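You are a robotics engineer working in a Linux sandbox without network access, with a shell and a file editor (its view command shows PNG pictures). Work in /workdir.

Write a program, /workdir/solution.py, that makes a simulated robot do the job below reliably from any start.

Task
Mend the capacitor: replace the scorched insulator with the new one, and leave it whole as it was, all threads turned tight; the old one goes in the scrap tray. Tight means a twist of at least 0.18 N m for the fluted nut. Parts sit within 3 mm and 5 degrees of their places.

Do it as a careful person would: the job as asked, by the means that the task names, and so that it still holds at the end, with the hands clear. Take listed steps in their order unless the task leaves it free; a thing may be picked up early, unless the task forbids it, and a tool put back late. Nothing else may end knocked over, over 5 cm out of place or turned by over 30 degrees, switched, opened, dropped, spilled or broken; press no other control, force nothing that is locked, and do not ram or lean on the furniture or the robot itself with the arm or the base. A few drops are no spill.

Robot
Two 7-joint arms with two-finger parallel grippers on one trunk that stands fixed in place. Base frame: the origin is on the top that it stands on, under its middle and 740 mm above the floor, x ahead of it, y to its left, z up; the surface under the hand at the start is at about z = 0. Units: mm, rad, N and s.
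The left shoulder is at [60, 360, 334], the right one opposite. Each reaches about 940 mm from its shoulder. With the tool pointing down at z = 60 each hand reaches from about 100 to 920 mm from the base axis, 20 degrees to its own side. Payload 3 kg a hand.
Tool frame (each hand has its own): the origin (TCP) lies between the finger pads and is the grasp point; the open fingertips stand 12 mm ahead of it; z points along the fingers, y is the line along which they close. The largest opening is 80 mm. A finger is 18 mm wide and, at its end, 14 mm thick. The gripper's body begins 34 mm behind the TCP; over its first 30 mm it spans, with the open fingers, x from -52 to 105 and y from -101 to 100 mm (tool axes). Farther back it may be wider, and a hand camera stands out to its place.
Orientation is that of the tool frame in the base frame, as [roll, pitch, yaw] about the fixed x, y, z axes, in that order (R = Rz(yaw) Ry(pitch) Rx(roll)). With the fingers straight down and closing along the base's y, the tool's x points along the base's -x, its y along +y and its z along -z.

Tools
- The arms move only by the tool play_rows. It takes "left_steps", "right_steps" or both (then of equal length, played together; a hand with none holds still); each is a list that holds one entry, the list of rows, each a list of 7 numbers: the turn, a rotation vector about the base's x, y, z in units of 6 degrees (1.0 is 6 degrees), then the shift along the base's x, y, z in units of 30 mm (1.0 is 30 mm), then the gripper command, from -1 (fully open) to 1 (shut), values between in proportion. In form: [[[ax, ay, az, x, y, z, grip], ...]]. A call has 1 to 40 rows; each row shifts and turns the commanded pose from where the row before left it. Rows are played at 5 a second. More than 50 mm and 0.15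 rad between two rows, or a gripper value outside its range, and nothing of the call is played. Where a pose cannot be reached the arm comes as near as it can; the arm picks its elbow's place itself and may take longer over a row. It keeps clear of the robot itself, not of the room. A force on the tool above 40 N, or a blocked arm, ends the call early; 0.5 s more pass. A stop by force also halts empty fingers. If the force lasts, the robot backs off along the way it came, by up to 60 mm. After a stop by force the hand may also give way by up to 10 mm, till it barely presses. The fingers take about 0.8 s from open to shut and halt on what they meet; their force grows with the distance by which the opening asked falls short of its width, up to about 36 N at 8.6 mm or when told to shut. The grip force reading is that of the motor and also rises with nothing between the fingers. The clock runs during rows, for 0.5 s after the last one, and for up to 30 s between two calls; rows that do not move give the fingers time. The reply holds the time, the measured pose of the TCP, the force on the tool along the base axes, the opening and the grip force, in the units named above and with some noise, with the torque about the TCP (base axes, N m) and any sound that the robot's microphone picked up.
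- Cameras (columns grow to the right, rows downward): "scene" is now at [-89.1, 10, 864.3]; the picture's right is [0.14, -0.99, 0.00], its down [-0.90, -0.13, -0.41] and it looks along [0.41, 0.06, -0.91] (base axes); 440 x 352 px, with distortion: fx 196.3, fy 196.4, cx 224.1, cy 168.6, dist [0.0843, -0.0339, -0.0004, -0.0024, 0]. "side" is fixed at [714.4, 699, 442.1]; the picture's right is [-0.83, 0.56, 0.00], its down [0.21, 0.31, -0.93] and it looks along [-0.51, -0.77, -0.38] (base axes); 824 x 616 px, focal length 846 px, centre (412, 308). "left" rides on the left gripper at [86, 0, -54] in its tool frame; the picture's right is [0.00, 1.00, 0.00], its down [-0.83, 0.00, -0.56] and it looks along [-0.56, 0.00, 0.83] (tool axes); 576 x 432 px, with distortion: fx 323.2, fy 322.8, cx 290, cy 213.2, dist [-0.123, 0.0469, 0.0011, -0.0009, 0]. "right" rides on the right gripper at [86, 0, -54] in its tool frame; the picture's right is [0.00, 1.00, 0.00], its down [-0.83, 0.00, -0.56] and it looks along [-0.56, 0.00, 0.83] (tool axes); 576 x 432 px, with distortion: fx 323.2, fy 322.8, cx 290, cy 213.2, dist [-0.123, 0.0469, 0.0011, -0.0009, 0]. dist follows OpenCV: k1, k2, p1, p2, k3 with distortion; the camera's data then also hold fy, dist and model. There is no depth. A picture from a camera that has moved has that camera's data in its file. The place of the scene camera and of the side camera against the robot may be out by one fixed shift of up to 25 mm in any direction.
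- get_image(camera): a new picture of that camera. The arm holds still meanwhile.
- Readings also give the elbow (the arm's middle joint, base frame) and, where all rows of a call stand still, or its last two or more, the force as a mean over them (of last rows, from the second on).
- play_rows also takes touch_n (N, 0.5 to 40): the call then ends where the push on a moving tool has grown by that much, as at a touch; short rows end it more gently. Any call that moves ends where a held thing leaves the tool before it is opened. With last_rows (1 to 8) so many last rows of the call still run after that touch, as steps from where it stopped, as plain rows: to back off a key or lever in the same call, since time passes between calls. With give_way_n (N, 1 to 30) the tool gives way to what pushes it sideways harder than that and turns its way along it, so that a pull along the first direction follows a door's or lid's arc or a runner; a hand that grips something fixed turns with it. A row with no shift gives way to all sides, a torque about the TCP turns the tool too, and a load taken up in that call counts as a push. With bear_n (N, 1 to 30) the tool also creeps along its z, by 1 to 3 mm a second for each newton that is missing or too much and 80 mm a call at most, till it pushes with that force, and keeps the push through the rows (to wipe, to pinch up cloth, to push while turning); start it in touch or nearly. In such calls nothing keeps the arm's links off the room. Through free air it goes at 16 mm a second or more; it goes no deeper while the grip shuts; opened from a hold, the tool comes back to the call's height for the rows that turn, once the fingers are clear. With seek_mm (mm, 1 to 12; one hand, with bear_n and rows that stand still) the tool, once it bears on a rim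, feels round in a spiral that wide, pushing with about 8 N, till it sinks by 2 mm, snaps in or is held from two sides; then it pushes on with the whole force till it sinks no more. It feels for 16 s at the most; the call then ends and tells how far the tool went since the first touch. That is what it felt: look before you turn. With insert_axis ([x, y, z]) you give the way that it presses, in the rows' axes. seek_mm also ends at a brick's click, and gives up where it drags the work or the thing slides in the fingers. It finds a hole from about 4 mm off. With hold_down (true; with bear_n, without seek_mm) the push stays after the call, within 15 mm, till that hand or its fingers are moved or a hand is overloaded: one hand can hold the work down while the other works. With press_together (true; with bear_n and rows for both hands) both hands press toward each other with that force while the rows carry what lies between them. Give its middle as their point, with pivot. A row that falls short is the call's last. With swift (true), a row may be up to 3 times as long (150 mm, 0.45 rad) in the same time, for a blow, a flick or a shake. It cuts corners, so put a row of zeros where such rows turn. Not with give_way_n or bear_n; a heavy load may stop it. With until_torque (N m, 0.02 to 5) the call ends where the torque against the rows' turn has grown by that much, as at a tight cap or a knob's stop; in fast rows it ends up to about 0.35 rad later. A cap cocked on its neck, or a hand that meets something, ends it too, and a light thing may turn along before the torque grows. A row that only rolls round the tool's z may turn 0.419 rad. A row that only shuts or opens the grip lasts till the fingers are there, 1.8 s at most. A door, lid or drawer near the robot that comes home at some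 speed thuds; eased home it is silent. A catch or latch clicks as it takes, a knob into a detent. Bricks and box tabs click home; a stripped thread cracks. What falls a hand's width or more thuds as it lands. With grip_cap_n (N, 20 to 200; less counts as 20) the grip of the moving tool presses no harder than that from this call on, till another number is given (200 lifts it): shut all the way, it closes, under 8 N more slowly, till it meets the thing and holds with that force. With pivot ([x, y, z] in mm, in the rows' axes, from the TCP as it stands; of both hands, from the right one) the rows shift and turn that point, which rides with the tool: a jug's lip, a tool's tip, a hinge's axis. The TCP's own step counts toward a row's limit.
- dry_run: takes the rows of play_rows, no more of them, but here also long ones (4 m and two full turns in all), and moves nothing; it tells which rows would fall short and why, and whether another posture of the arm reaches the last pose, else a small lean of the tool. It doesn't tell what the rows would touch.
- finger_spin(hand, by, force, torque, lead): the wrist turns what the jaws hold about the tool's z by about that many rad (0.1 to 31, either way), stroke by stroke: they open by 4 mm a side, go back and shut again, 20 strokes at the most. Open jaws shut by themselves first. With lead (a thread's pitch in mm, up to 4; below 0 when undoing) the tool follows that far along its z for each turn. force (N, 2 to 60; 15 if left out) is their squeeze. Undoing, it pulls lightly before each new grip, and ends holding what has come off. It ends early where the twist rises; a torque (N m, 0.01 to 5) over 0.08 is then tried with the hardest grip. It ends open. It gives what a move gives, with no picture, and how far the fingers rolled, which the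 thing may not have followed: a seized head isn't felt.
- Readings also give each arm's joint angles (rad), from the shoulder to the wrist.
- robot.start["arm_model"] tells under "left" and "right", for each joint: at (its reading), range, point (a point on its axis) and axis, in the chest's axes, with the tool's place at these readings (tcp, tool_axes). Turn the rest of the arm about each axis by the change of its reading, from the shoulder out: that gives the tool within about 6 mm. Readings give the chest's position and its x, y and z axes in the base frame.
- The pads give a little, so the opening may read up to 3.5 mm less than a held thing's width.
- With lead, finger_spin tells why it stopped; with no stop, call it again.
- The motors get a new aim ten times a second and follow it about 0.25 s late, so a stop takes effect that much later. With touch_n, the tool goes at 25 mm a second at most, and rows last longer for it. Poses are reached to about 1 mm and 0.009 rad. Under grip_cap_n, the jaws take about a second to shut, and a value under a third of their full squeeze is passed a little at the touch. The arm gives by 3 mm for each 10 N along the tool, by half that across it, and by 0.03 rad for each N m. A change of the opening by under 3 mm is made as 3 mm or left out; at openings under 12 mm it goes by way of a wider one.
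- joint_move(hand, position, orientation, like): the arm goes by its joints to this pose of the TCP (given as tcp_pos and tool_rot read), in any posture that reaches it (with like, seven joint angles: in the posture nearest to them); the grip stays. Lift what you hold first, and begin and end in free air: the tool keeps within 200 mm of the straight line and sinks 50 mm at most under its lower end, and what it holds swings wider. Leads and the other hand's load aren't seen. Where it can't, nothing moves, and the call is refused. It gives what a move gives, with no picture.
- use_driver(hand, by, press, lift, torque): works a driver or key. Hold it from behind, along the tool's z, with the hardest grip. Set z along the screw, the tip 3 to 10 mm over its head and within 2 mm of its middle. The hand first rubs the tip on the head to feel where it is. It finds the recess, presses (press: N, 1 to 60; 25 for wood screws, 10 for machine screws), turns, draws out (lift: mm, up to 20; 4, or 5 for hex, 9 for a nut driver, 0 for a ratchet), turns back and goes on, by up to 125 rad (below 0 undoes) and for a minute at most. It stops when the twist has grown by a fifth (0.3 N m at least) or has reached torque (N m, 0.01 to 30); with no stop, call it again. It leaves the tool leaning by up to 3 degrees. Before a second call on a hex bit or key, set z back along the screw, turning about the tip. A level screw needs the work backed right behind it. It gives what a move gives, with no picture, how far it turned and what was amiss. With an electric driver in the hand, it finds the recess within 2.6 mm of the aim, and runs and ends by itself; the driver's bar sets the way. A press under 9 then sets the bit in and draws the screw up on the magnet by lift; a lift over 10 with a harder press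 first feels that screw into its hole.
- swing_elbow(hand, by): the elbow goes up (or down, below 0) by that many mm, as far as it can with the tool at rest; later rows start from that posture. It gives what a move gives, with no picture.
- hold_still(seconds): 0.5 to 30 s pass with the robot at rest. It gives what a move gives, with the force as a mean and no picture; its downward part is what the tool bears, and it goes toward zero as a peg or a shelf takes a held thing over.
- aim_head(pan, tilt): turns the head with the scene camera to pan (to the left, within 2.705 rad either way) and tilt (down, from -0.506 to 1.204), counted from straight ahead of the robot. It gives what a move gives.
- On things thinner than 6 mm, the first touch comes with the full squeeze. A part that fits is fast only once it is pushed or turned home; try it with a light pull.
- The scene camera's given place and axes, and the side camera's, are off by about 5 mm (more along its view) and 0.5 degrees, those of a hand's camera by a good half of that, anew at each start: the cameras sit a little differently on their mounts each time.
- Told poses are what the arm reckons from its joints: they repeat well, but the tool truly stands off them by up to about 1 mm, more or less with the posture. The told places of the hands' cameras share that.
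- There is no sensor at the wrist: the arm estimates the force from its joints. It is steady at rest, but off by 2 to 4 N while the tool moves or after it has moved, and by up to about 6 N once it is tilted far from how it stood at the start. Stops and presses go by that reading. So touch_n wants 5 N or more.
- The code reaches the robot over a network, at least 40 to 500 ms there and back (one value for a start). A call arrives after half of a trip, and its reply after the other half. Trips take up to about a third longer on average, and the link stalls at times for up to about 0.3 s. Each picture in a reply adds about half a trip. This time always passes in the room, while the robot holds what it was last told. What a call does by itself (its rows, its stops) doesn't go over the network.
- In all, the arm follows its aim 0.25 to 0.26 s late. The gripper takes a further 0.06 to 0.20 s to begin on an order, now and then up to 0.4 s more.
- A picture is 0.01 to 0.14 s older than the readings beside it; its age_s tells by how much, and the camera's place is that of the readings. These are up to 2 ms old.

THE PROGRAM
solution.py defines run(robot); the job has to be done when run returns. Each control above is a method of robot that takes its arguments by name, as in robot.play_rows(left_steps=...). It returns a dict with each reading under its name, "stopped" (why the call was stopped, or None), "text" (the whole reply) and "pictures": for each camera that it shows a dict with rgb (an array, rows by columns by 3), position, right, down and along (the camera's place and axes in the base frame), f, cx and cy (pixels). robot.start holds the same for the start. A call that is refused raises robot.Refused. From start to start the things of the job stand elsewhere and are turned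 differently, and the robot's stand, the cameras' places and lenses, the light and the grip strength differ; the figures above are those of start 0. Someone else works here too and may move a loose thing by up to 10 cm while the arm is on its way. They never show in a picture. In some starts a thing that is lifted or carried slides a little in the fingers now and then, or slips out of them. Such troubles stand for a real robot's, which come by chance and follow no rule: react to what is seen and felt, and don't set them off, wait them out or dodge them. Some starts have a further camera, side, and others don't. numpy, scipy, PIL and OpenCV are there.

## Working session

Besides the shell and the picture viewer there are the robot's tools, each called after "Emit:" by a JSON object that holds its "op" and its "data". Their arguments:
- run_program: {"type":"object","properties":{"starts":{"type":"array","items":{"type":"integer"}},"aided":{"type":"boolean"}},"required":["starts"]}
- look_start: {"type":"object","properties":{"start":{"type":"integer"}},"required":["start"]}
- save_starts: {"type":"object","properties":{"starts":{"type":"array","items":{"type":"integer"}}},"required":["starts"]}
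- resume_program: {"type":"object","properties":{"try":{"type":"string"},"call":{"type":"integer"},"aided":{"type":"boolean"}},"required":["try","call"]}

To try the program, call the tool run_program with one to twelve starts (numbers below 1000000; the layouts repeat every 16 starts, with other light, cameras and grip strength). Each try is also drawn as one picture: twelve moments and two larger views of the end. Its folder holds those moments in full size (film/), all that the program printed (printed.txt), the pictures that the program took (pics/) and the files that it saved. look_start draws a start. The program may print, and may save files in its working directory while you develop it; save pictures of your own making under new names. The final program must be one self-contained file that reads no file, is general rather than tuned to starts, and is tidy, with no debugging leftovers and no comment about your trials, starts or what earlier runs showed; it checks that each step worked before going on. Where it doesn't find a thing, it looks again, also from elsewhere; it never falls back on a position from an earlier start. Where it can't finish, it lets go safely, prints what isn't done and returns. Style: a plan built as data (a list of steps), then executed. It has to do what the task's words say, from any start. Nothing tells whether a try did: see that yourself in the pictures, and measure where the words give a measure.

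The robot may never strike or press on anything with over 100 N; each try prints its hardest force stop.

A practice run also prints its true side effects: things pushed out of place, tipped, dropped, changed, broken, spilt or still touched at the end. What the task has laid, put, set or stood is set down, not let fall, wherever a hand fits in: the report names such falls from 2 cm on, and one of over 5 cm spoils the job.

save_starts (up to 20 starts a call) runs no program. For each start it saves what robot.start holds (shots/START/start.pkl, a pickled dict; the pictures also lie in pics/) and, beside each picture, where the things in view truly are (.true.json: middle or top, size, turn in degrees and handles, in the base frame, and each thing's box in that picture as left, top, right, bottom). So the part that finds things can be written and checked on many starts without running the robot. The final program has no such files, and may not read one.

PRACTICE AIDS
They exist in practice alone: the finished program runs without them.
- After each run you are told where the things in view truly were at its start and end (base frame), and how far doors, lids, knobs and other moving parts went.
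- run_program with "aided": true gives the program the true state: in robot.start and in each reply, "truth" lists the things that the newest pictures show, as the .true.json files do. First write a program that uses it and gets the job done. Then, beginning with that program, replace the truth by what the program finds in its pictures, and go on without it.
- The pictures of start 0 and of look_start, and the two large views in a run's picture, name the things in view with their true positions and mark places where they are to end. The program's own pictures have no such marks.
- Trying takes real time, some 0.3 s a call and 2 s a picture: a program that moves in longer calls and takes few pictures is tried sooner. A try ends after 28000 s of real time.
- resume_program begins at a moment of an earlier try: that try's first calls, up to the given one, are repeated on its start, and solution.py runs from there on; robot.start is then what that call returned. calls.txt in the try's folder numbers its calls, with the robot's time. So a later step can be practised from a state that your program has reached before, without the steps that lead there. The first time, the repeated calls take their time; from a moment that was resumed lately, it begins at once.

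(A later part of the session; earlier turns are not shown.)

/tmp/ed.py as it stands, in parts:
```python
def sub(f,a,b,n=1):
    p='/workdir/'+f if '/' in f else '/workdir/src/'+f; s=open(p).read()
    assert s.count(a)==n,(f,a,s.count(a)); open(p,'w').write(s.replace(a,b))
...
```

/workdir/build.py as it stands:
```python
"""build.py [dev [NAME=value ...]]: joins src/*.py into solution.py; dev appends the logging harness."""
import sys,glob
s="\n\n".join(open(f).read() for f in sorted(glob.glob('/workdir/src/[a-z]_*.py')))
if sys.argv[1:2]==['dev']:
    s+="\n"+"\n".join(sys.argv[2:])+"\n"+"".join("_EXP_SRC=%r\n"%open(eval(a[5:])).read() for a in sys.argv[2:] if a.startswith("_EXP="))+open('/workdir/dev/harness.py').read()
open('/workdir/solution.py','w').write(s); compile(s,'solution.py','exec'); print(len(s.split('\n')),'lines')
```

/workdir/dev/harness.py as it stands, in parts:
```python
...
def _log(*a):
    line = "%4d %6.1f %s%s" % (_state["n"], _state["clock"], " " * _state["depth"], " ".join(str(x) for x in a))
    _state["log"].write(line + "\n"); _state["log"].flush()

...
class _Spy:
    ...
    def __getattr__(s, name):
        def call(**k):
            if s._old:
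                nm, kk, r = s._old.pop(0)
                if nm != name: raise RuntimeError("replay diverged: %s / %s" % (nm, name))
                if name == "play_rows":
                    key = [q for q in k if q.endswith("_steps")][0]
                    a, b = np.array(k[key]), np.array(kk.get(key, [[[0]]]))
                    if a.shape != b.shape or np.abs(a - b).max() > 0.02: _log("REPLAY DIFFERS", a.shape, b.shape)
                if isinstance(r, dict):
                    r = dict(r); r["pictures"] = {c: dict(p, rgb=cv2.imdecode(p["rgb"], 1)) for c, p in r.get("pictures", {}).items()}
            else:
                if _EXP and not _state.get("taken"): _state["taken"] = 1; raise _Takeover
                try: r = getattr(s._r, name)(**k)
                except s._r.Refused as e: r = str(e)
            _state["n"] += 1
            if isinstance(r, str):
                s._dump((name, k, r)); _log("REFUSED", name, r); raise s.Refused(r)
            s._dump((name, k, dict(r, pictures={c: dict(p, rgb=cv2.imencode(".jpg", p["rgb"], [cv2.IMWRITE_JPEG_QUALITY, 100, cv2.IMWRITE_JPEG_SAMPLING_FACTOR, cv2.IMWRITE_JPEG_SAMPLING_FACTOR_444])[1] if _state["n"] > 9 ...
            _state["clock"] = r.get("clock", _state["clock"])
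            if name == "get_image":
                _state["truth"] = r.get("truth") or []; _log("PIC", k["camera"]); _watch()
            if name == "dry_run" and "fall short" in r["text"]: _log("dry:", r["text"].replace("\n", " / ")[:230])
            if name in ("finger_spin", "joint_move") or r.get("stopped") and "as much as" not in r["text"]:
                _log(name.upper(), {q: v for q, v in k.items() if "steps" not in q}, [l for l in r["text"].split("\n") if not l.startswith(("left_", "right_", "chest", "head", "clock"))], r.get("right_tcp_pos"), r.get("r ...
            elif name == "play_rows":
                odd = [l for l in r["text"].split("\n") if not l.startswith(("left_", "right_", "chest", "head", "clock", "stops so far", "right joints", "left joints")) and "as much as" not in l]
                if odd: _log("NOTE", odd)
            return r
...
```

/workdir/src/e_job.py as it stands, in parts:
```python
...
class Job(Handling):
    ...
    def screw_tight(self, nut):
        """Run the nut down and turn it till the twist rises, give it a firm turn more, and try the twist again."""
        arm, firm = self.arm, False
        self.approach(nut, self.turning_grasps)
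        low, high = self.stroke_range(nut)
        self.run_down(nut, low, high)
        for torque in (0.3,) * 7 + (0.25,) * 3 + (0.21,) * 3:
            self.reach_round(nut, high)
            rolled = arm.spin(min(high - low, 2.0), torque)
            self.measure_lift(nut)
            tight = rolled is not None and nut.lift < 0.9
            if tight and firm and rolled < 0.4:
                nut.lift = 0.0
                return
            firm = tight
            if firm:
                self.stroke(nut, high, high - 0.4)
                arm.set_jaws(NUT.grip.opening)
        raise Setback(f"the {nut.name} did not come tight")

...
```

View /workdir/runs/023_start8/film.png

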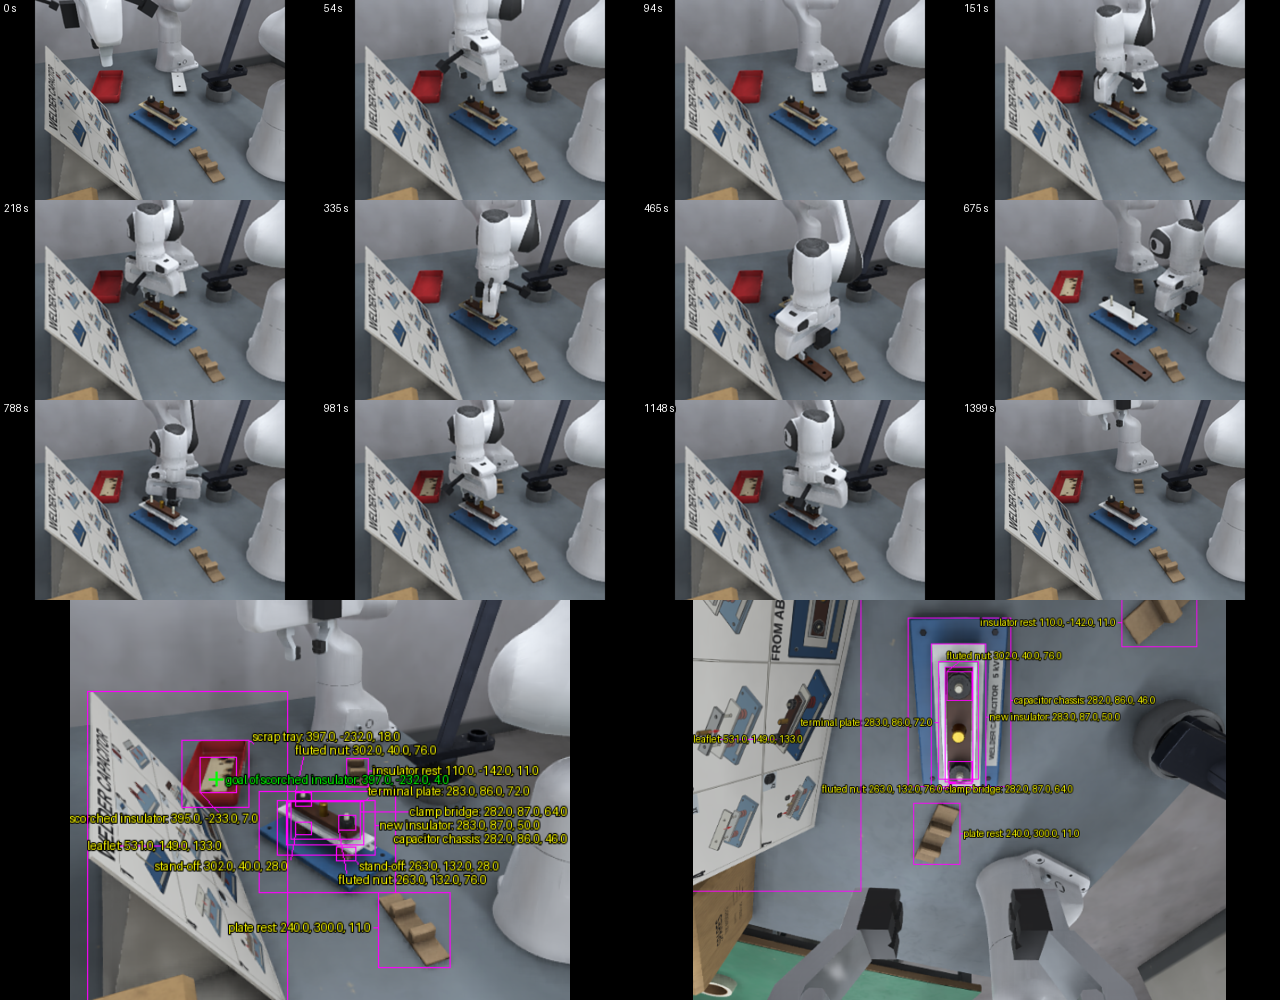

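```bash
cd /workdir; awk '$1>=563 && $1<=690' runs/023_start8/log.txt | grep -E "measure_lift|stroke|FINGER" | sed -E "s/\{'hand[^}]*'by': ([0-9.]+).*'torque': ([0-9.]+)[^}]*\}/by \1 tq \2/" | cut -c1-230
```

```text
 577 1075.7 stroke_range(second nut) -> (-0.54,3.86) 
 578 1075.7  measure_lift(second nut) -> None 0.92[281.8 85.6 0.2 1.959] 0.88[262.9 131.9 76.7 1.959] lift 7.47 TRUE d=[-0.1 -0.1] dz=1 dyaw=0 tilt=0
 583 1087.5  stroke(second nut,3.86,-0.54,press=1.00) -> None z 90.0 w 24.0 e [0.5 0.1 1.2 -0.008 -0.004 -0.002] F [1.6, -2.3, 6.7]
 589 1100.6  stroke(second nut,3.86,-0.54,press=1.00) -> None z 88.4 w 24.7 e [0.1 0.3 0.4 -0.006 0.002 0.006] F [-0.5, -0.7, 4.4]
 591 1102.2  measure_lift(second nut) -> None 0.92[262.6 132.9 75.1 1.957] 0.89[281.4 86.6 0.4 1.957] lift 5.89 TRUE d=[-0.4  0.9] dz=0 dyaw=0 tilt=0
 596 1114.5  stroke(second nut,3.86,-0.54,press=1.00) -> None z 87.7 w 24.2 e [0.5 -0.7 0.4 -0.005 -0.003 0.002] F [1.4, -2.2, 6.6]
 601 1126.4  stroke(second nut,3.86,-0.54,press=0.00) -> None z 86.1 w 24.5 e [0.2 -0.6 -1.3 0.003 0.001 0.002] F [-0.4, 1.7, 1.2]
 603 1127.9  measure_lift(second nut) -> None 0.93[262.9 132.9 73.5 1.957] 0.88[281.7 86.6 0.5 1.957] lift 4.05 TRUE d=[-0.1  0.9] dz=1 dyaw=0 tilt=0
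 607 1138.8  stroke(second nut,3.86,-0.54,press=0.00) -> None z 85.5 w 24.7 e [-0.1 -0.7 -1.2 0.002 0.002 -0.002] F [1.8, -4.8, 2.8]
 613 1151.7  stroke(second nut,3.86,-0.54,press=0.00) -> None z 86.0 w 24.0 e [0.0 -0.5 0.2 -0.004 0.002 0.002] F [-0.2, 0.6, 4.3]
 615 1153.1  measure_lift(second nut) -> None 0.90[281.5 86.6 0.3 1.957] 0.84[262.6 132.9 71.6 1.957] lift 2.26 TRUE d=[-0.3  1. ] dz=1 dyaw=0 tilt=0
 620 1165.5  stroke(second nut,3.86,-0.54,press=0.00) -> None z 84.6 w 24.7 e [0.2 -0.6 -0.1 0.001 0.002 0.004] F [-0.8, -4.6, 6.9]
 624 1176.0  stroke(second nut,3.86,-0.54,press=0.00) -> None z 83.0 w 24.5 e [0.5 -1.1 -0.8 -0.001 -0.002 -0.004] F [-0.5, -5.6, 4.7]
 626 1177.9  measure_lift(second nut) -> None 0.91[281.7 86.5 0.4 1.956] 0.80[262.9 132.8 70.1 1.956] lift 0.70 TRUE d=[-0.1  0.8] dz=1 dyaw=0 tilt=0
 630 1193.1 FINGER_SPIN by 2.0 tq 0.3 ['fingers rolled: 2.007', 'strokes: 2'] [263.5, 131.6, 84.1] 38.6 [0.773, 0.421, 0.377, 2.271, -0.321, 0.499, -0.452]
 631 1193.1 measure_lift(second nut) -> None 0.92[282.0 85.6 0.4 1.957] 0.78[263.1 131.9 69.4 1.957] lift 0.00 TRUE d=[ 0.1 -0.1] dz=0 dyaw=0 tilt=0
 634 1212.1 FINGER_SPIN by 2.0 tq 0.3 ['fingers rolled: 0.559', 'strokes: 2', 'stopped: the twist at the wrist rose to the torque asked for'] [262.5, 131.7, 83.1] 38.4 [0.415, 0.531, 0.719, 2.244, -0.654, 0.579, -2.021]
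 635 1212.1 measure_lift(second nut) -> None 0.91[282.0 85.4 0.5 1.953] 0.84[263.3 131.8 69.1 1.953] lift 0.00 TRUE d=[ 0.3 -0.2] dz=0 dyaw=0 tilt=0
 639 1219.1 stroke(second nut,3.86,3.46) -> None z 83.3 w 24.0 e [-0.6 0.1 -0.2 0.013] F [0.7, 1.0, 1.9]
 642 1249.6 FINGER_SPIN by 2.0 tq 0.3 ['fingers rolled: 2.007', 'strokes: 4'] [263.1, 132.7, 83.0] 38.9 [0.714, 0.436, 0.433, 2.267, -0.374, 0.503, -0.314]
 643 1249.6 measure_lift(second nut) -> None 0.93[281.8 85.4 0.6 1.956] 0.78[263.0 131.7 69.4 1.956] lift 0.00 TRUE d=[-0.  -0.3] dz=1 dyaw=0 tilt=0
 646 1268.1 FINGER_SPIN by 2.0 tq 0.3 ['fingers rolled: 0.384', 'strokes: 2', 'stopped: the twist at the wrist rose to the torque asked for'] [262.7, 132.2, 83.1] 38.4 [0.396, 0.541, 0.737, 2.241, -0.677, 0.588, -1.782]
 647 1268.1 measure_lift(second nut) -> None 0.92[281.7 85.5 0.3 1.954] 0.82[263.0 131.9 69.1 1.954] lift 0.00 TRUE d=[-0.  -0.1] dz=0 dyaw=0 tilt=0
 651 1275.3 stroke(second nut,3.86,3.46) -> None z 83.2 w 24.0 e [-0.1 0.3 -0.1 0.009 0.002 -0.001] F [-0.1, 0.5, 1.7]
 654 1288.1 FINGER_SPIN by 2.0 tq 0.3 ['fingers rolled: 2.007', 'strokes: 2'] [263.1, 132.3, 82.8] 38.4 [0.648, 0.45, 0.496, 2.264, -0.431, 0.517, -0.38]
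 655 1288.1 measure_lift(second nut) -> None 0.95[281.8 85.3 0.3 1.956] 0.80[263.1 131.6 69.2 1.956] lift 0.00 TRUE d=[ 0.1 -0.4] dz=0 dyaw=0 tilt=0
 658 1301.9 FINGER_SPIN by 2.0 tq 0.3 ['fingers rolled: 2.007', 'strokes: 2'] [263.4, 131.3, 83.3] 38.4 [0.642, 0.45, 0.499, 2.265, -0.435, 0.515, -0.37]
 659 1301.9 measure_lift(second nut) -> None 0.93[281.8 85.3 0.7 1.956] 0.79[263.0 131.6 69.6 1.956] lift 0.00 TRUE d=[ 0.  -0.4] dz=1 dyaw=0 tilt=0
 662 1317.5 FINGER_SPIN by 2.0 tq 0.3 ['fingers rolled: 2.007', 'strokes: 2'] [263.3, 132.4, 83.0] 38.4 [0.639, 0.452, 0.504, 2.262, -0.438, 0.517, -0.374]
 663 1317.5 measure_lift(second nut) -> None 0.92[282.2 85.4 0.4 1.957] 0.81[263.4 131.7 69.3 1.957] lift 0.00 TRUE d=[ 0.4 -0.3] dz=0 dyaw=0 tilt=0
 666 1335.6 FINGER_SPIN by 2.0 tq 0.25 ['fingers rolled: 0.367', 'strokes: 2', 'stopped: the twist at the wrist rose to the torque asked for'] [263.0, 132.2, 84.1] 38.4 [0.351, 0.562, 0.782, 2.236, -0.71, 0.611, -1.749]
 667 1335.6 measure_lift(second nut) -> None 0.91[281.8 85.5 0.2 1.953] 0.80[263.2 131.9 69.0 1.953] lift 0.00 TRUE d=[ 0.2 -0.1] dz=0 dyaw=0 tilt=0
 671 1342.4 stroke(second nut,3.86,3.46) -> None z 83.2 w 24.0 e [0.4 0.5 -0.0 0.006 0.004 0.002] F [1.8, 2.7, 2.5]
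 674 1359.8 FINGER_SPIN by 2.0 tq 0.25 ['fingers rolled: 0.401', 'strokes: 2', 'stopped: the twist at the wrist rose to the torque asked for'] [262.7, 132.0, 83.1] 38.4 [0.356, 0.562, 0.777, 2.239, -0.721, 0.604, -1.733]
 675 1359.8 measure_lift(second nut) -> None 0.92[281.9 85.4 0.2 1.955] 0.87[263.2 131.8 69.0 1.955] lift 0.00 TRUE d=[ 0.2 -0.2] dz=0 dyaw=0 tilt=0
 679 1366.9 stroke(second nut,3.86,3.46) -> None z 83.1 w 24.0 e [-0.1 0.3 -0.1 -0.003 -0.005 -0.001] F [0.1, 1.2, 1.6]
 682 1383.5 FINGER_SPIN by 2.0 tq 0.25 ['fingers rolled: 0.384', 'strokes: 2', 'stopped: the twist at the wrist rose to the torque asked for'] [262.8, 132.2, 82.9] 38.4 [0.354, 0.564, 0.778, 2.236, -0.714, 0.607, -1.726]
 683 1383.5 measure_lift(second nut) -> None 0.94[281.7 85.5 -0.0 1.952] 0.87[263.1 131.9 68.9 1.952] lift 0.00 TRUE d=[ 0.1 -0.1] dz=-0 dyaw=0 tilt=0
```

```bash
cd /workdir; cat > /tmp/e.py <<'EOF'
exec(open('/workdir/dev/ed.py').read())
sub('e_job.py','(0.3,) * 7 + (0.25,) * 3 + (0.21,) * 3','(0.3,) * 5 + (0.25,) * 4 + (0.21,) * 3')
sub('e_job.py','rolled < 0.4:','rolled < 0.5:')
sub('dev/harness.py','''_log(name.upper(), {q: v for q, v in k.items() if "steps" not in q},''','''_log(name.upper(), {q: v for q, v in k.items() if "steps" not in q and name != "joint_move"},''')
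EOF
python3 /tmp/e.py; python3 build.py dev
```

```text
1908 lines
```

Emit:
{"op": "run_program", "data": {"starts": [3,11,4,5,13,2,7,10,12,14,15,0], "aided": true}}

```text
start 3: the program ran to its end; ended at 1099 s after 702 calls; force stops 1, the hardest at 40 N; side effects: none; picture: runs/024_start3/film.png
truly, at the start (base frame, mm): capacitor chassis middle [182.0, 147.0, 46.0], turned -83.0 degrees; stand-off middle [176.0, 196.0, 28.0], turned -83.0 degrees; stand-off middle [188.0, 97.0, 28.0], turned -83.0 degrees; new insulator middle [192.0, -78.0, 25.0], turned -68.0 degrees; terminal plate middle [182.0, 147.0, 72.0], turned -83.0 degrees; clamp bridge middle [182.0, 147.0, 64.0], turned -83.0 degrees; fluted nut middle [176.0, 196.0, 76.0], turned -83.0 degrees; fluted nut middle [188.0, 97.0, 76.0], turned -83.0 degrees; scorched insulator middle [182.0, 147.0, 50.0], turned -83.0 degrees; scrap top [366.0, -123.0, 4.0], turned -87.0 degrees; leaflet middle [466.0, 253.0, 133.0], turned -80.0 degrees; scrap tray middle [366.0, -123.0, 18.0], turned -87.0 degrees; spares carton middle [650.0, 650.0, 85.0], turned -93.0 degrees; plate rest middle [240.0, 400.0, 11.0], turned -90.0 degrees
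truly, at the end (base frame, mm): capacitor chassis middle [183.0, 144.0, 46.0], turned -79.0 degrees; stand-off middle [173.0, 194.0, 28.0], turned -79.0 degrees; stand-off middle [193.0, 95.0, 28.0], turned -79.0 degrees; new insulator middle [183.0, 144.0, 50.0], turned -79.0 degrees; terminal plate middle [184.0, 145.0, 72.0], turned -79.0 degrees; clamp bridge middle [184.0, 144.0, 64.0], turned -79.0 degrees; fluted nut middle [173.0, 193.0, 76.0], turned -113.0 degrees; fluted nut middle [193.0, 95.0, 76.0], turned -109.0 degrees; scorched insulator middle [365.0, -125.0, 7.0], turned -88.0 degrees; scrap top [365.0, -124.0, 4.0], turned -87.0 degrees; insulator rest middle [192.0, -78.0, 11.0], turned -68.0 degrees; leaflet middle [466.0, 253.0, 133.0], turned -80.0 degrees; scrap tray middle [365.0, -124.0, 18.0], turned -87.0 degrees; plate rest middle [240.0, 400.0, 11.0], turned -90.0 degrees
take off second nut: the second nut slipped out of the fingers
The capacitor is mended and the scorched insulator lies in the scrap tray.
calls 702 clock 1099 real 1528

start 11: the program ran to its end; ended at 114 s after 195 calls; force stops 0; side effects: none; picture: runs/024_start11/film.png
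truly, at the start (base frame, mm): capacitor chassis middle [233.0, 265.0, 46.0], turned -109.0 degrees; stand-off middle [250.0, 312.0, 28.0], turned -109.0 degrees; stand-off middle [217.0, 218.0, 28.0], turned -109.0 degrees; new insulator middle [155.0, -14.0, 25.0], turned -87.0 degrees; terminal plate middle [233.0, 265.0, 72.0], turned -109.0 degrees; clamp bridge middle [233.0, 265.0, 64.0], turned -109.0 degrees; fluted nut middle [250.0, 312.0, 76.0], turned -109.0 degrees; fluted nut middle [217.0, 218.0, 76.0], turned -109.0 degrees; scorched insulator middle [233.0, 265.0, 50.0], turned -109.0 degrees; scrap top [299.0, -68.0, 4.0], turned -107.0 degrees; leaflet middle [577.0, 166.0, 133.0], turned -80.0 degrees; plate rest middle [240.0, 500.0, 11.0], turned -90.0 degrees
truly, at the end (base frame, mm): capacitor chassis middle [233.0, 265.0, 46.0], turned -109.0 degrees; stand-off middle [250.0, 312.0, 28.0], turned -109.0 degrees; stand-off middle [217.0, 218.0, 28.0], turned -109.0 degrees; new insulator middle [155.0, -14.0, 25.0], turned -87.0 degrees; terminal plate middle [233.0, 265.0, 72.0], turned -109.0 degrees; clamp bridge middle [233.0, 265.0, 64.0], turned -109.0 degrees; fluted nut middle [250.0, 312.0, 76.0], turned -109.0 degrees; fluted nut middle [217.0, 218.0, 76.0], turned -109.0 degrees; scorched insulator middle [233.0, 265.0, 50.0], turned -109.0 degrees; scrap top [299.0, -68.0, 4.0], turned -107.0 degrees; leaflet middle [577.0, 166.0, 133.0], turned -80.0 degrees; plate rest middle [240.0, 500.0, 11.0], turned -90.0 degrees; insulator rest middle [155.0, -14.0, 11.0], turned -87.0 degrees
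calibrate capacitor: the right arm was stopped: out of reach
calibrate capacitor: the right arm was stopped: out of reach
calibrate capacitor: the right arm was stopped: out of reach
calibrate capacitor: the hand has no way to look from
calibrate capacitor: the right arm was stopped: out of reach
calibrate capacitor: the hand has no way to look from
Not done: calibrate capacitor; survey leaflet, capacitor, scrap tray, new insulator; make room capacitor; keep room for terminal plate, clamp bridge, new insulator, first nut, second nut; take off first nut; take off second nut; take off clamp bridge; take off terminal plate; scrap scorched insulator; put on new insulator; put on terminal plate; put on clamp bridge; put on first nut; screw tight first nut; put on second nut; screw tight second nut; put back capacitor; inspect capacitor; withdraw
calls 195 clock 114 real 159

start 4: the program ran to its end; ended at 528 s after 403 calls; force stops 0; side effects: none; picture: runs/024_start4/film.png
truly, at the start (base frame, mm): capacitor chassis middle [276.0, 180.0, 46.0], turned -72.0 degrees; stand-off middle [260.0, 228.0, 28.0], turned -72.0 degrees; stand-off middle [291.0, 133.0, 28.0], turned -72.0 degrees; new insulator middle [243.0, -64.0, 25.0], turned -107.0 degrees; terminal plate middle [276.0, 180.0, 72.0], turned -72.0 degrees; clamp bridge middle [276.0, 180.0, 64.0], turned -72.0 degrees; fluted nut middle [260.0, 228.0, 76.0], turned -72.0 degrees; fluted nut middle [291.0, 133.0, 76.0], turned -72.0 degrees; scorched insulator middle [276.0, 180.0, 50.0], turned -72.0 degrees; scrap top [430.0, -145.0, 4.0], turned -82.0 degrees; leaflet middle [545.0, 242.0, 133.0], turned -79.0 degrees; scrap tray middle [430.0, -145.0, 18.0], turned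 -82.0 degrees; spares carton middle [650.0, 650.0, 85.0], turned -93.0 degrees; plate rest middle [240.0, 400.0, 11.0], turned -90.0 degrees; insulator rest middle [243.0, -64.0, 11.0], turned -107.0 degrees
truly, at the end (base frame, mm): capacitor chassis middle [275.0, 180.0, 46.0], turned -72.0 degrees; stand-off middle [260.0, 227.0, 28.0], turned -72.0 degrees; stand-off middle [290.0, 132.0, 28.0], turned -72.0 degrees; new insulator middle [275.0, 179.0, 51.0], turned -72.0 degrees; terminal plate middle [137.0, 149.0, 19.0], turned -76.0 degrees; clamp bridge middle [176.0, 15.0, 5.0], turned -130.0 degrees; fluted nut middle [320.0, -92.0, 7.0], turned -6.0 degrees; fluted nut middle [356.0, 28.0, 7.0], turned -48.0 degrees; scorched insulator middle [427.0, -147.0, 7.0], turned -82.0 degrees; scrap top [428.0, -146.0, 4.0], turned -82.0 degrees; insulator rest middle [243.0, -64.0, 11.0], turned -107.0 degrees; plate rest middle [240.0, 400.0, 11.0], turned -90.0 degrees; leaflet middle [545.0, 242.0, 133.0], turned -79.0 degrees
put on terminal plate: the terminal plate slipped out of the fingers
put on terminal plate: the right arm was stopped: out of reach
put on terminal plate: the right arm was stopped: out of reach
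put on terminal plate: the right arm was stopped: out of reach
put on terminal plate: the right arm was stopped: out of reach
put on terminal plate: the right arm was stopped: out of reach
While letting go: the right arm was stopped: out of reach
While letting go: the hand has no way past the rest of the robot
Not done: put on terminal plate; put on clamp bridge; put on first nut; screw tight first nut; put on second nut; screw tight second nut; put back capacitor; inspect capacitor; withdraw
calls 403 clock 527 real 758

start 5: the program ran to its end; ended at 559 s after 420 calls; force stops 0; side effects: none; picture: runs/024_start5/film.png
truly, at the start (base frame, mm): capacitor chassis middle [191.0, 123.0, 46.0], turned -88.0 degrees; stand-off middle [189.0, 173.0, 28.0], turned -88.0 degrees; stand-off middle [192.0, 73.0, 28.0], turned -88.0 degrees; lower plate middle [191.0, 123.0, 45.0], turned -88.0 degrees; new insulator middle [250.0, -95.0, 25.0], turned -102.0 degrees; terminal plate middle [191.0, 123.0, 72.0], turned -88.0 degrees; clamp bridge middle [191.0, 123.0, 64.0], turned -88.0 degrees; fluted nut middle [189.0, 173.0, 76.0], turned -88.0 degrees; fluted nut middle [192.0, 73.0, 76.0], turned -88.0 degrees; scorched insulator middle [191.0, 123.0, 50.0], turned -88.0 degrees; scrap top [475.0, -114.0, 4.0], turned -93.0 degrees; leaflet middle [447.0, 254.0, 133.0], turned -88.0 degrees; spares carton middle [650.0, 650.0, 85.0], turned -93.0 degrees; scrap tray middle [475.0, -114.0, 18.0], turned -93.0 degrees
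truly, at the end (base frame, mm): capacitor chassis middle [190.0, 123.0, 46.0], turned -88.0 degrees; stand-off middle [189.0, 173.0, 28.0], turned -88.0 degrees; stand-off middle [192.0, 73.0, 28.0], turned -88.0 degrees; lower plate middle [190.0, 123.0, 45.0], turned -88.0 degrees; new insulator middle [190.0, 123.0, 51.0], turned -88.0 degrees; terminal plate middle [308.0, 87.0, 19.0], turned -88.0 degrees; clamp bridge middle [440.0, -320.0, 5.0], turned -39.0 degrees; fluted nut middle [44.0, 136.0, 7.0], turned 16.0 degrees; fluted nut middle [164.0, -56.0, 7.0], turned -80.0 degrees; scorched insulator middle [477.0, -114.0, 7.0], turned -93.0 degrees; scrap top [477.0, -114.0, 4.0], turned -93.0 degrees; insulator rest middle [249.0, -95.0, 11.0], turned -102.0 degrees; leaflet middle [447.0, 254.0, 133.0], turned -88.0 degrees; scrap tray middle [477.0, -114.0, 18.0], turned -93.0 degrees
take off terminal plate: the terminal plate slipped out of the fingers
put on terminal plate: the terminal plate slipped out of the fingers
put on terminal plate: the hand has no way to grip the terminal plate
put on terminal plate: the hand has no way to grip the terminal plate
put on terminal plate: the hand has no way to grip the terminal plate
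put on terminal plate: the hand has no way to grip the terminal plate
put on terminal plate: the hand has no way to grip the terminal plate
Not done: put on terminal plate; put on clamp bridge; put on first nut; screw tight first nut; put on second nut; screw tight second nut; put back capacitor; inspect capacitor; withdraw
calls 420 clock 560 real 777

start 13: the program ran to its end; ended at 511 s after 363 calls; force stops 0; side effects: none; picture: runs/024_start13/film.png
truly, at the start (base frame, mm): capacitor chassis middle [300.0, 152.0, 46.0], turned -109.0 degrees; stand-off middle [316.0, 199.0, 28.0], turned -109.0 degrees; stand-off middle [283.0, 105.0, 28.0], turned -109.0 degrees; new insulator middle [235.0, -82.0, 25.0], turned -90.0 degrees; terminal plate middle [300.0, 152.0, 72.0], turned -109.0 degrees; clamp bridge middle [300.0, 152.0, 64.0], turned -109.0 degrees; fluted nut middle [316.0, 199.0, 76.0], turned -109.0 degrees; fluted nut middle [283.0, 105.0, 76.0], turned -109.0 degrees; scorched insulator middle [300.0, 152.0, 50.0], turned -109.0 degrees; scrap top [383.0, -166.0, 4.0], turned -104.0 degrees; leaflet middle [578.0, 207.0, 133.0], turned -95.0 degrees; spares carton middle [650.0, 650.0, 85.0], turned -93.0 degrees; scrap tray middle [383.0, -166.0, 18.0], turned -104.0 degrees; plate rest middle [240.0, 400.0, 11.0], turned -90.0 degrees
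truly, at the end (base frame, mm): capacitor chassis middle [299.0, 151.0, 46.0], turned -109.0 degrees; stand-off middle [316.0, 198.0, 28.0], turned -109.0 degrees; stand-off middle [282.0, 104.0, 28.0], turned -109.0 degrees; lower plate middle [299.0, 151.0, 45.0], turned -110.0 degrees; new insulator middle [299.0, 151.0, 81.0], turned 71.0 degrees; terminal plate middle [140.0, 148.0, 19.0], turned -98.0 degrees; clamp bridge middle [537.0, -152.0, 5.0], turned 92.0 degrees; fluted nut middle [343.0, 304.0, 7.0], turned 31.0 degrees; fluted nut middle [321.0, -20.0, 7.0], turned -74.0 degrees; scorched insulator middle [382.0, -166.0, 7.0], turned -105.0 degrees; scrap top [381.0, -166.0, 4.0], turned -105.0 degrees; leaflet middle [578.0, 207.0, 133.0], turned -95.0 degrees; insulator rest middle [235.0, -82.0, 11.0], turned -90.0 degrees; plate rest middle [240.0, 400.0, 11.0], turned -90.0 degrees
put on new insulator: the new insulator came to rest -6.0 mm above its seat
put on new insulator: the new insulator came to rest 26.9 mm above its seat
put on new insulator: the hand has no way to lay the new insulator aside
put on new insulator: the hand has no way to lay the new insulator aside
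put on new insulator: the hand has no way to lay the new insulator aside
put on new insulator: the hand has no way to lay the new insulator aside
While letting go: the hand has no way to lay the new insulator aside
Not done: put on new insulator; put on terminal plate; put on clamp bridge; put on first nut; screw tight first nut; put on second nut; screw tight second nut; put back capacitor; inspect capacitor; withdraw
calls 363 clock 511 real 794

start 2: the program ran to its end; ended at 962 s after 647 calls; force stops 1, the hardest at 40 N; side effects: none; picture: runs/024_start2/film.png
truly, at the start (base frame, mm): capacitor chassis middle [275.0, 159.0, 46.0], turned -32.0 degrees; stand-off middle [232.0, 185.0, 28.0], turned -32.0 degrees; stand-off middle [317.0, 133.0, 28.0], turned -32.0 degrees; lower plate middle [275.0, 159.0, 45.0], turned -32.0 degrees; new insulator middle [133.0, -87.0, 25.0], turned -75.0 degrees; terminal plate middle [275.0, 159.0, 72.0], turned -32.0 degrees; clamp bridge middle [275.0, 159.0, 64.0], turned -32.0 degrees; fluted nut middle [232.0, 185.0, 76.0], turned -32.0 degrees; fluted nut middle [317.0, 133.0, 76.0], turned -32.0 degrees; scorched insulator middle [275.0, 159.0, 50.0], turned -32.0 degrees; scrap top [314.0, -101.0, 4.0], turned -113.0 degrees; leaflet middle [585.0, 149.0, 133.0], turned -103.0 degrees; plate rest middle [240.0, 400.0, 11.0], turned -90.0 degrees; spares carton middle [650.0, 650.0, 85.0], turned -93.0 degrees
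truly, at the end (base frame, mm): capacitor chassis middle [275.0, 158.0, 46.0], turned -32.0 degrees; stand-off middle [232.0, 184.0, 28.0], turned -32.0 degrees; stand-off middle [317.0, 132.0, 28.0], turned -32.0 degrees; lower plate middle [275.0, 158.0, 45.0], turned -32.0 degrees; new insulator middle [275.0, 159.0, 50.0], turned 149.0 degrees; terminal plate middle [274.0, 159.0, 72.0], turned -32.0 degrees; clamp bridge middle [274.0, 159.0, 64.0], turned -32.0 degrees; fluted nut middle [232.0, 184.0, 76.0], turned -6.0 degrees; fluted nut middle [317.0, 132.0, 76.0], turned -121.0 degrees; scorched insulator middle [317.0, -103.0, 7.0], turned -114.0 degrees; scrap top [317.0, -101.0, 4.0], turned -114.0 degrees; leaflet middle [585.0, 149.0, 133.0], turned -103.0 degrees; scrap tray middle [317.0, -101.0, 18.0], turned -114.0 degrees; plate rest middle [240.0, 400.0, 11.0], turned -90.0 degrees; insulator rest middle [133.0, -87.0, 11.0], turned -75.0 degrees
The capacitor is mended and the scorched insulator lies in the scrap tray.
calls 647 clock 962 real 1334

start 7: the program ran to its end; ended at 1099 s after 716 calls; force stops 1, the hardest at 40 N; side effects: none; picture: runs/024_start7/film.png
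truly, at the start (base frame, mm): capacitor chassis middle [173.0, 149.0, 46.0], turned -78.0 degrees; stand-off middle [162.0, 198.0, 28.0], turned -78.0 degrees; stand-off middle [183.0, 100.0, 28.0], turned -78.0 degrees; lower plate middle [173.0, 149.0, 45.0], turned -78.0 degrees; new insulator middle [344.0, -193.0, 25.0], turned -62.0 degrees; terminal plate middle [173.0, 149.0, 72.0], turned -78.0 degrees; clamp bridge middle [173.0, 149.0, 64.0], turned -78.0 degrees; fluted nut middle [162.0, 198.0, 76.0], turned -78.0 degrees; fluted nut middle [183.0, 100.0, 76.0], turned -78.0 degrees; scorched insulator middle [173.0, 149.0, 50.0], turned -78.0 degrees; scrap top [359.0, 50.0, 4.0], turned -86.0 degrees; leaflet middle [574.0, 105.0, 133.0], turned -95.0 degrees; spares carton middle [650.0, 600.0, 85.0], turned -93.0 degrees; scrap tray middle [359.0, 50.0, 18.0], turned -86.0 degrees; insulator rest middle [344.0, -193.0, 11.0], turned -62.0 degrees; plate rest middle [240.0, 350.0, 11.0], turned -90.0 degrees
truly, at the end (base frame, mm): capacitor chassis middle [174.0, 149.0, 46.0], turned -77.0 degrees; stand-off middle [163.0, 198.0, 28.0], turned -77.0 degrees; stand-off middle [185.0, 101.0, 28.0], turned -77.0 degrees; lower plate middle [174.0, 149.0, 45.0], turned -77.0 degrees; new insulator middle [174.0, 150.0, 50.0], turned -77.0 degrees; terminal plate middle [174.0, 150.0, 72.0], turned -77.0 degrees; clamp bridge middle [175.0, 149.0, 64.0], turned -77.0 degrees; fluted nut middle [163.0, 198.0, 76.0], turned -141.0 degrees; fluted nut middle [185.0, 100.0, 76.0], turned -108.0 degrees; scorched insulator middle [359.0, 48.0, 7.0], turned -86.0 degrees; scrap top [359.0, 50.0, 4.0], turned -86.0 degrees; scrap tray middle [359.0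, 50.0, 18.0], turned -86.0 degrees; plate rest middle [240.0, 350.0, 11.0], turned -90.0 degrees
put back capacitor: the capacitor is not where it was set down
The capacitor is mended and the scorched insulator lies in the scrap tray.
calls 716 clock 1099 real 1570

start 10: the program ran to its end; ended at 73 s after 179 calls; force stops 0; side effects: none; picture: runs/024_start10/film.png
truly, at the start (base frame, mm): capacitor chassis middle [225.0, 221.0, 46.0], turned -90.0 degrees; new insulator middle [125.0, -9.0, 25.0], turned -82.0 degrees; terminal plate middle [225.0, 221.0, 72.0], turned -90.0 degrees; clamp bridge middle [225.0, 221.0, 64.0], turned -90.0 degrees; fluted nut middle [225.0, 271.0, 76.0], turned -90.0 degrees; fluted nut middle [224.0, 171.0, 76.0], turned -90.0 degrees; scorched insulator middle [225.0, 221.0, 50.0], turned -90.0 degrees; scrap top [386.0, 3.0, 4.0], turned -95.0 degrees; leaflet middle [569.0, 211.0, 133.0], turned -92.0 degrees; scrap tray middle [386.0, 3.0, 18.0], turned -95.0 degrees; spares carton middle [650.0, 750.0, 85.0], turned -93.0 degrees; plate rest middle [240.0, 500.0, 11.0], turned -90.0 degrees
truly, at the end (base frame, mm): capacitor chassis middle [225.0, 221.0, 46.0], turned -90.0 degrees; new insulator middle [125.0, -9.0, 25.0], turned -82.0 degrees; terminal plate middle [225.0, 221.0, 72.0], turned -90.0 degrees; clamp bridge middle [225.0, 221.0, 64.0], turned -90.0 degrees; fluted nut middle [225.0, 271.0, 76.0], turned -90.0 degrees; fluted nut middle [224.0, 171.0, 76.0], turned -90.0 degrees; scorched insulator middle [225.0, 221.0, 50.0], turned -90.0 degrees; scrap top [386.0, 3.0, 4.0], turned -95.0 degrees; plate rest middle [240.0, 500.0, 11.0], turned -90.0 degrees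; insulator rest middle [125.0, -9.0, 11.0], turned -82.0 degrees; scrap tray middle [386.0, 3.0, 18.0], turned -95.0 degrees; leaflet middle [569.0, 211.0, 133.0], turned -92.0 degrees
calibrate capacitor: the hand has no way to look from
calibrate capacitor: the hand has no way to look from
calibrate capacitor: the hand has no way to look from
calibrate capacitor: the hand has no way to look from
calibrate capacitor: the hand has no way to look from
calibrate capacitor: the hand has no way to look from
While letting go: the hand has no way past the rest of the robot
Not done: calibrate capacitor; survey leaflet, capacitor, scrap tray, new insulator; make room capacitor; keep room for terminal plate, clamp bridge, new insulator, first nut, second nut; take off first nut; take off second nut; take off clamp bridge; take off terminal plate; scrap scorched insulator; put on new insulator; put on terminal plate; put on clamp bridge; put on first nut; screw tight first nut; put on second nut; screw tight second nut; put back capacitor; inspect capacitor; withdraw
calls 179 clock 42 real 134

start 12: the program ran to its end; ended at 121 s after 152 calls; force stops 0; side effects: none; picture: runs/024_start12/film.png
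truly, at the start (base frame, mm): capacitor chassis middle [218.0, 224.0, 46.0], turned -102.0 degrees; stand-off middle [229.0, 273.0, 28.0], turned -102.0 degrees; stand-off middle [207.0, 175.0, 28.0], turned -102.0 degrees; new insulator middle [253.0, -39.0, 25.0], turned -84.0 degrees; terminal plate middle [218.0, 224.0, 72.0], turned -102.0 degrees; clamp bridge middle [218.0, 224.0, 64.0], turned -102.0 degrees; fluted nut middle [229.0, 273.0, 76.0], turned -102.0 degrees; fluted nut middle [207.0, 175.0, 76.0], turned -102.0 degrees; scorched insulator middle [218.0, 224.0, 50.0], turned -102.0 degrees; scrap top [370.0, -70.0, 4.0], turned -90.0 degrees; leaflet middle [567.0, 106.0, 133.0], turned -81.0 degrees; scrap tray middle [370.0, -70.0, 18.0], turned -90.0 degrees; spares carton middle [650.0, 700.0, 85.0], turned -93.0 degrees; insulator rest middle [253.0, -39.0, 11.0], turned -84.0 degrees; plate rest middle [240.0, 450.0, 11.0], turned -90.0 degrees
truly, at the end (base frame, mm): capacitor chassis middle [218.0, 224.0, 46.0], turned -102.0 degrees; stand-off middle [229.0, 273.0, 28.0], turned -102.0 degrees; stand-off middle [207.0, 175.0, 28.0], turned -102.0 degrees; new insulator middle [253.0, -39.0, 25.0], turned -84.0 degrees; terminal plate middle [218.0, 224.0, 72.0], turned -102.0 degrees; clamp bridge middle [218.0, 224.0, 64.0], turned -102.0 degrees; fluted nut middle [229.0, 273.0, 76.0], turned -102.0 degrees; fluted nut middle [207.0, 175.0, 76.0], turned -102.0 degrees; scorched insulator middle [218.0, 224.0, 50.0], turned -102.0 degrees; scrap top [370.0, -70.0, 4.0], turned -90.0 degrees; plate rest middle [240.0, 450.0, 11.0], turned -90.0 degrees; leaflet middle [567.0, 106.0, 133.0], turned -81.0 degrees; insulator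 rest middle [253.0, -39.0, 11.0], turned -84.0 degrees
calibrate capacitor: the right arm was stopped: out of reach
calibrate capacitor: the hand has no way to look from
calibrate capacitor: the hand has no way to look from
calibrate capacitor: the hand has no way to look from
calibrate capacitor: the right arm was stopped: out of reach
calibrate capacitor: the right arm was stopped: out of reach
Not done: calibrate capacitor; survey leaflet, capacitor, scrap tray, new insulator; make room capacitor; keep room for terminal plate, clamp bridge, new insulator, first nut, second nut; take off first nut; take off second nut; take off clamp bridge; take off terminal plate; scrap scorched insulator; put on new insulator; put on terminal plate; put on clamp bridge; put on first nut; screw tight first nut; put on second nut; screw tight second nut; put back capacitor; inspect capacitor; withdraw
calls 152 clock 121 real 139

start 14: the program ran to its end; ended at 1065 s after 703 calls; force stops 0; side effects: none; picture: runs/024_start14/film.png
truly, at the start (base frame, mm): capacitor chassis middle [280.0, 273.0, 46.0], turned -148.0 degrees; stand-off middle [323.0, 299.0, 28.0], turned -148.0 degrees; stand-off middle [238.0, 247.0, 28.0], turned -148.0 degrees; lower plate middle [280.0, 273.0, 45.0], turned -148.0 degrees; new insulator middle [228.0, -48.0, 25.0], turned -86.0 degrees; terminal plate middle [280.0, 273.0, 72.0], turned -148.0 degrees; clamp bridge middle [280.0, 273.0, 64.0], turned -148.0 degrees; fluted nut middle [323.0, 299.0, 76.0], turned -148.0 degrees; fluted nut middle [238.0, 247.0, 76.0], turned -148.0 degrees; scorched insulator middle [280.0, 273.0, 50.0], turned -148.0 degrees; scrap top [374.0, -69.0, 4.0], turned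 -89.0 degrees; scrap tray middle [374.0, -69.0, 18.0], turned -89.0 degrees; leaflet middle [562.0, 250.0, 133.0], turned -92.0 degrees; insulator rest middle [228.0, -48.0, 11.0], turned -86.0 degrees; plate rest middle [240.0, 500.0, 11.0], turned -90.0 degrees; spares carton middle [650.0, 750.0, 85.0], turned -93.0 degrees
truly, at the end (base frame, mm): capacitor chassis middle [282.0, 270.0, 46.0], turned -148.0 degrees; stand-off middle [324.0, 297.0, 28.0], turned -148.0 degrees; stand-off middle [240.0, 244.0, 28.0], turned -148.0 degrees; lower plate middle [282.0, 270.0, 45.0], turned -148.0 degrees; new insulator middle [282.0, 270.0, 50.0], turned 32.0 degrees; terminal plate middle [282.0, 270.0, 72.0], turned -148.0 degrees; clamp bridge middle [282.0, 271.0, 64.0], turned -148.0 degrees; fluted nut middle [324.0, 297.0, 76.0], turned 162.0 degrees; fluted nut middle [240.0, 244.0, 76.0], turned -48.0 degrees; scorched insulator middle [373.0, -71.0, 7.0], turned -89.0 degrees; scrap top [374.0, -69.0, 4.0], turned -88.0 degrees; plate rest middle [240.0, 500.0, 11.0], turned -90.0 degrees; leaflet middle [562.0, 250.0, 133.0], turned -92.0 degrees; insulator rest middle [228.0, -48.0, 11.0], turned -86.0 degrees; scrap tray middle [374.0, -69.0, 18.0], turned -88.0 degrees
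withdraw: the hand has no way past the rest of the robot
withdraw: the hand has no way past the rest of the robot
withdraw: the hand has no way past the rest of the robot
withdraw: the hand has no way past the rest of the robot
withdraw: the hand has no way past the rest of the robot
withdraw: the hand has no way past the rest of the robot
While letting go: the hand has no way past the rest of the robot
Not done: withdraw
calls 703 clock 1059 real 1535

start 15: the program ran to its end; ended at 74 s after 84 calls; force stops 0; side effects: none; picture: runs/024_start15/film.png
truly, at the start (base frame, mm): capacitor chassis middle [121.0, 203.0, 46.0], turned -158.0 degrees; stand-off middle [167.0, 222.0, 28.0], turned -158.0 degrees; stand-off middle [75.0, 184.0, 28.0], turned -158.0 degrees; new insulator middle [174.0, -77.0, 25.0], turned -79.0 degrees; terminal plate middle [121.0, 203.0, 72.0], turned -158.0 degrees; clamp bridge middle [121.0, 203.0, 64.0], turned -158.0 degrees; fluted nut middle [167.0, 222.0, 76.0], turned -158.0 degrees; fluted nut middle [75.0, 184.0, 76.0], turned -158.0 degrees; scorched insulator middle [121.0, 203.0, 50.0], turned -158.0 degrees; scrap top [325.0, -104.0, 4.0], turned -103.0 degrees; leaflet middle [511.0, 267.0, 133.0], turned -87.0 degrees; spares carton middle [600.0, 700.0, 85.0], turned -93.0 degrees; plate rest middle [190.0, 450.0, 11.0], turned -90.0 degrees; scrap tray middle [325.0, -104.0, 18.0], turned -103.0 degrees
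truly, at the end (base frame, mm): capacitor chassis middle [121.0, 203.0, 46.0], turned -158.0 degrees; stand-off middle [167.0, 222.0, 28.0], turned -158.0 degrees; stand-off middle [75.0, 184.0, 28.0], turned -158.0 degrees; new insulator middle [174.0, -77.0, 25.0], turned -79.0 degrees; terminal plate middle [121.0, 203.0, 72.0], turned -158.0 degrees; clamp bridge middle [121.0, 203.0, 64.0], turned -158.0 degrees; fluted nut middle [167.0, 222.0, 76.0], turned -158.0 degrees; fluted nut middle [75.0, 184.0, 76.0], turned -158.0 degrees; scorched insulator middle [121.0, 203.0, 50.0], turned -158.0 degrees; scrap top [325.0, -104.0, 4.0], turned -103.0 degrees; insulator rest middle [174.0, -77.0, 11.0], turned -79.0 degrees; plate rest middle [190.0, 450.0, 11.0], turned -90.0 degrees; leaflet middle [511.0, 267.0, 133.0], turned -87.0 degrees
calibrate capacitor: the hand has no way past the rest of the robot
calibrate capacitor: the right arm was stopped: out of reach
calibrate capacitor: the right arm was stopped: out of reach
calibrate capacitor: the right arm was stopped: out of reach
calibrate capacitor: the right arm was stopped: out of reach
calibrate capacitor: the right arm was stopped: out of reach
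Not done: calibrate capacitor; survey leaflet, capacitor, scrap tray, new insulator; make room capacitor; keep room for terminal plate, clamp bridge, new insulator, first nut, second nut; take off first nut; take off second nut; take off clamp bridge; take off terminal plate; scrap scorched insulator; put on new insulator; put on terminal plate; put on clamp bridge; put on first nut; screw tight first nut; put on second nut; screw tight second nut; put back capacitor; inspect capacitor; withdraw
calls 84 clock 74 real 95

start 0: the program ran to its end; ended at 1199 s after 665 calls; force stops 0; side effects: none; picture: runs/024_start0/film.png
truly, at the start (base frame, mm): capacitor chassis middle [302.0, 158.0, 46.0], turned -61.0 degrees; stand-off middle [278.0, 202.0, 28.0], turned -61.0 degrees; stand-off middle [326.0, 114.0, 28.0], turned -61.0 degrees; lower plate middle [302.0, 158.0, 45.0], turned -61.0 degrees; new insulator middle [202.0, -71.0, 25.0], turned -80.0 degrees; terminal plate middle [302.0, 158.0, 72.0], turned -61.0 degrees; clamp bridge middle [302.0, 158.0, 64.0], turned -61.0 degrees; fluted nut middle [278.0, 202.0, 76.0], turned -61.0 degrees; fluted nut middle [326.0, 114.0, 76.0], turned -61.0 degrees; scorched insulator middle [302.0, 158.0, 50.0], turned -61.0 degrees; scrap top [357.0, -118.0, 4.0], turned -91.0 degrees; leaflet middle [570.0, 94.0, 133.0], turned -85.0 degrees; plate rest middle [240.0, 400.0, 11.0], turned -90.0 degrees; scrap tray middle [357.0, -118.0, 18.0], turned -91.0 degrees
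truly, at the end (base frame, mm): capacitor chassis middle [300.0, 157.0, 46.0], turned -62.0 degrees; stand-off middle [277.0, 201.0, 28.0], turned -62.0 degrees; stand-off middle [324.0, 113.0, 28.0], turned -62.0 degrees; lower plate middle [301.0, 157.0, 45.0], turned -62.0 degrees; new insulator middle [301.0, 157.0, 50.0], turned -63.0 degrees; terminal plate middle [300.0, 158.0, 72.0], turned -62.0 degrees; clamp bridge middle [300.0, 158.0, 64.0], turned -62.0 degrees; fluted nut middle [277.0, 201.0, 76.0], turned -91.0 degrees; fluted nut middle [324.0, 113.0, 76.0], turned -57.0 degrees; scorched insulator middle [357.0, -122.0, 7.0], turned -91.0 degrees; scrap top [357.0, -119.0, 4.0], turned -90.0 degrees; leaflet middle [570.0, 94.0, 133.0], turned -85.0 degrees; insulator rest middle [202.0, -71.0, 11.0], turned -80.0 degrees; scrap tray middle [357.0, -119.0, 18.0], turned -90.0 degrees; plate rest middle [240.0, 400.0, 11.0], turned -90.0 degrees
put on terminal plate: the terminal plate slipped out of the fingers
The capacitor is mended and the scorched insulator lies in the scrap tray.
calls 665 clock 1199 real 1545
```

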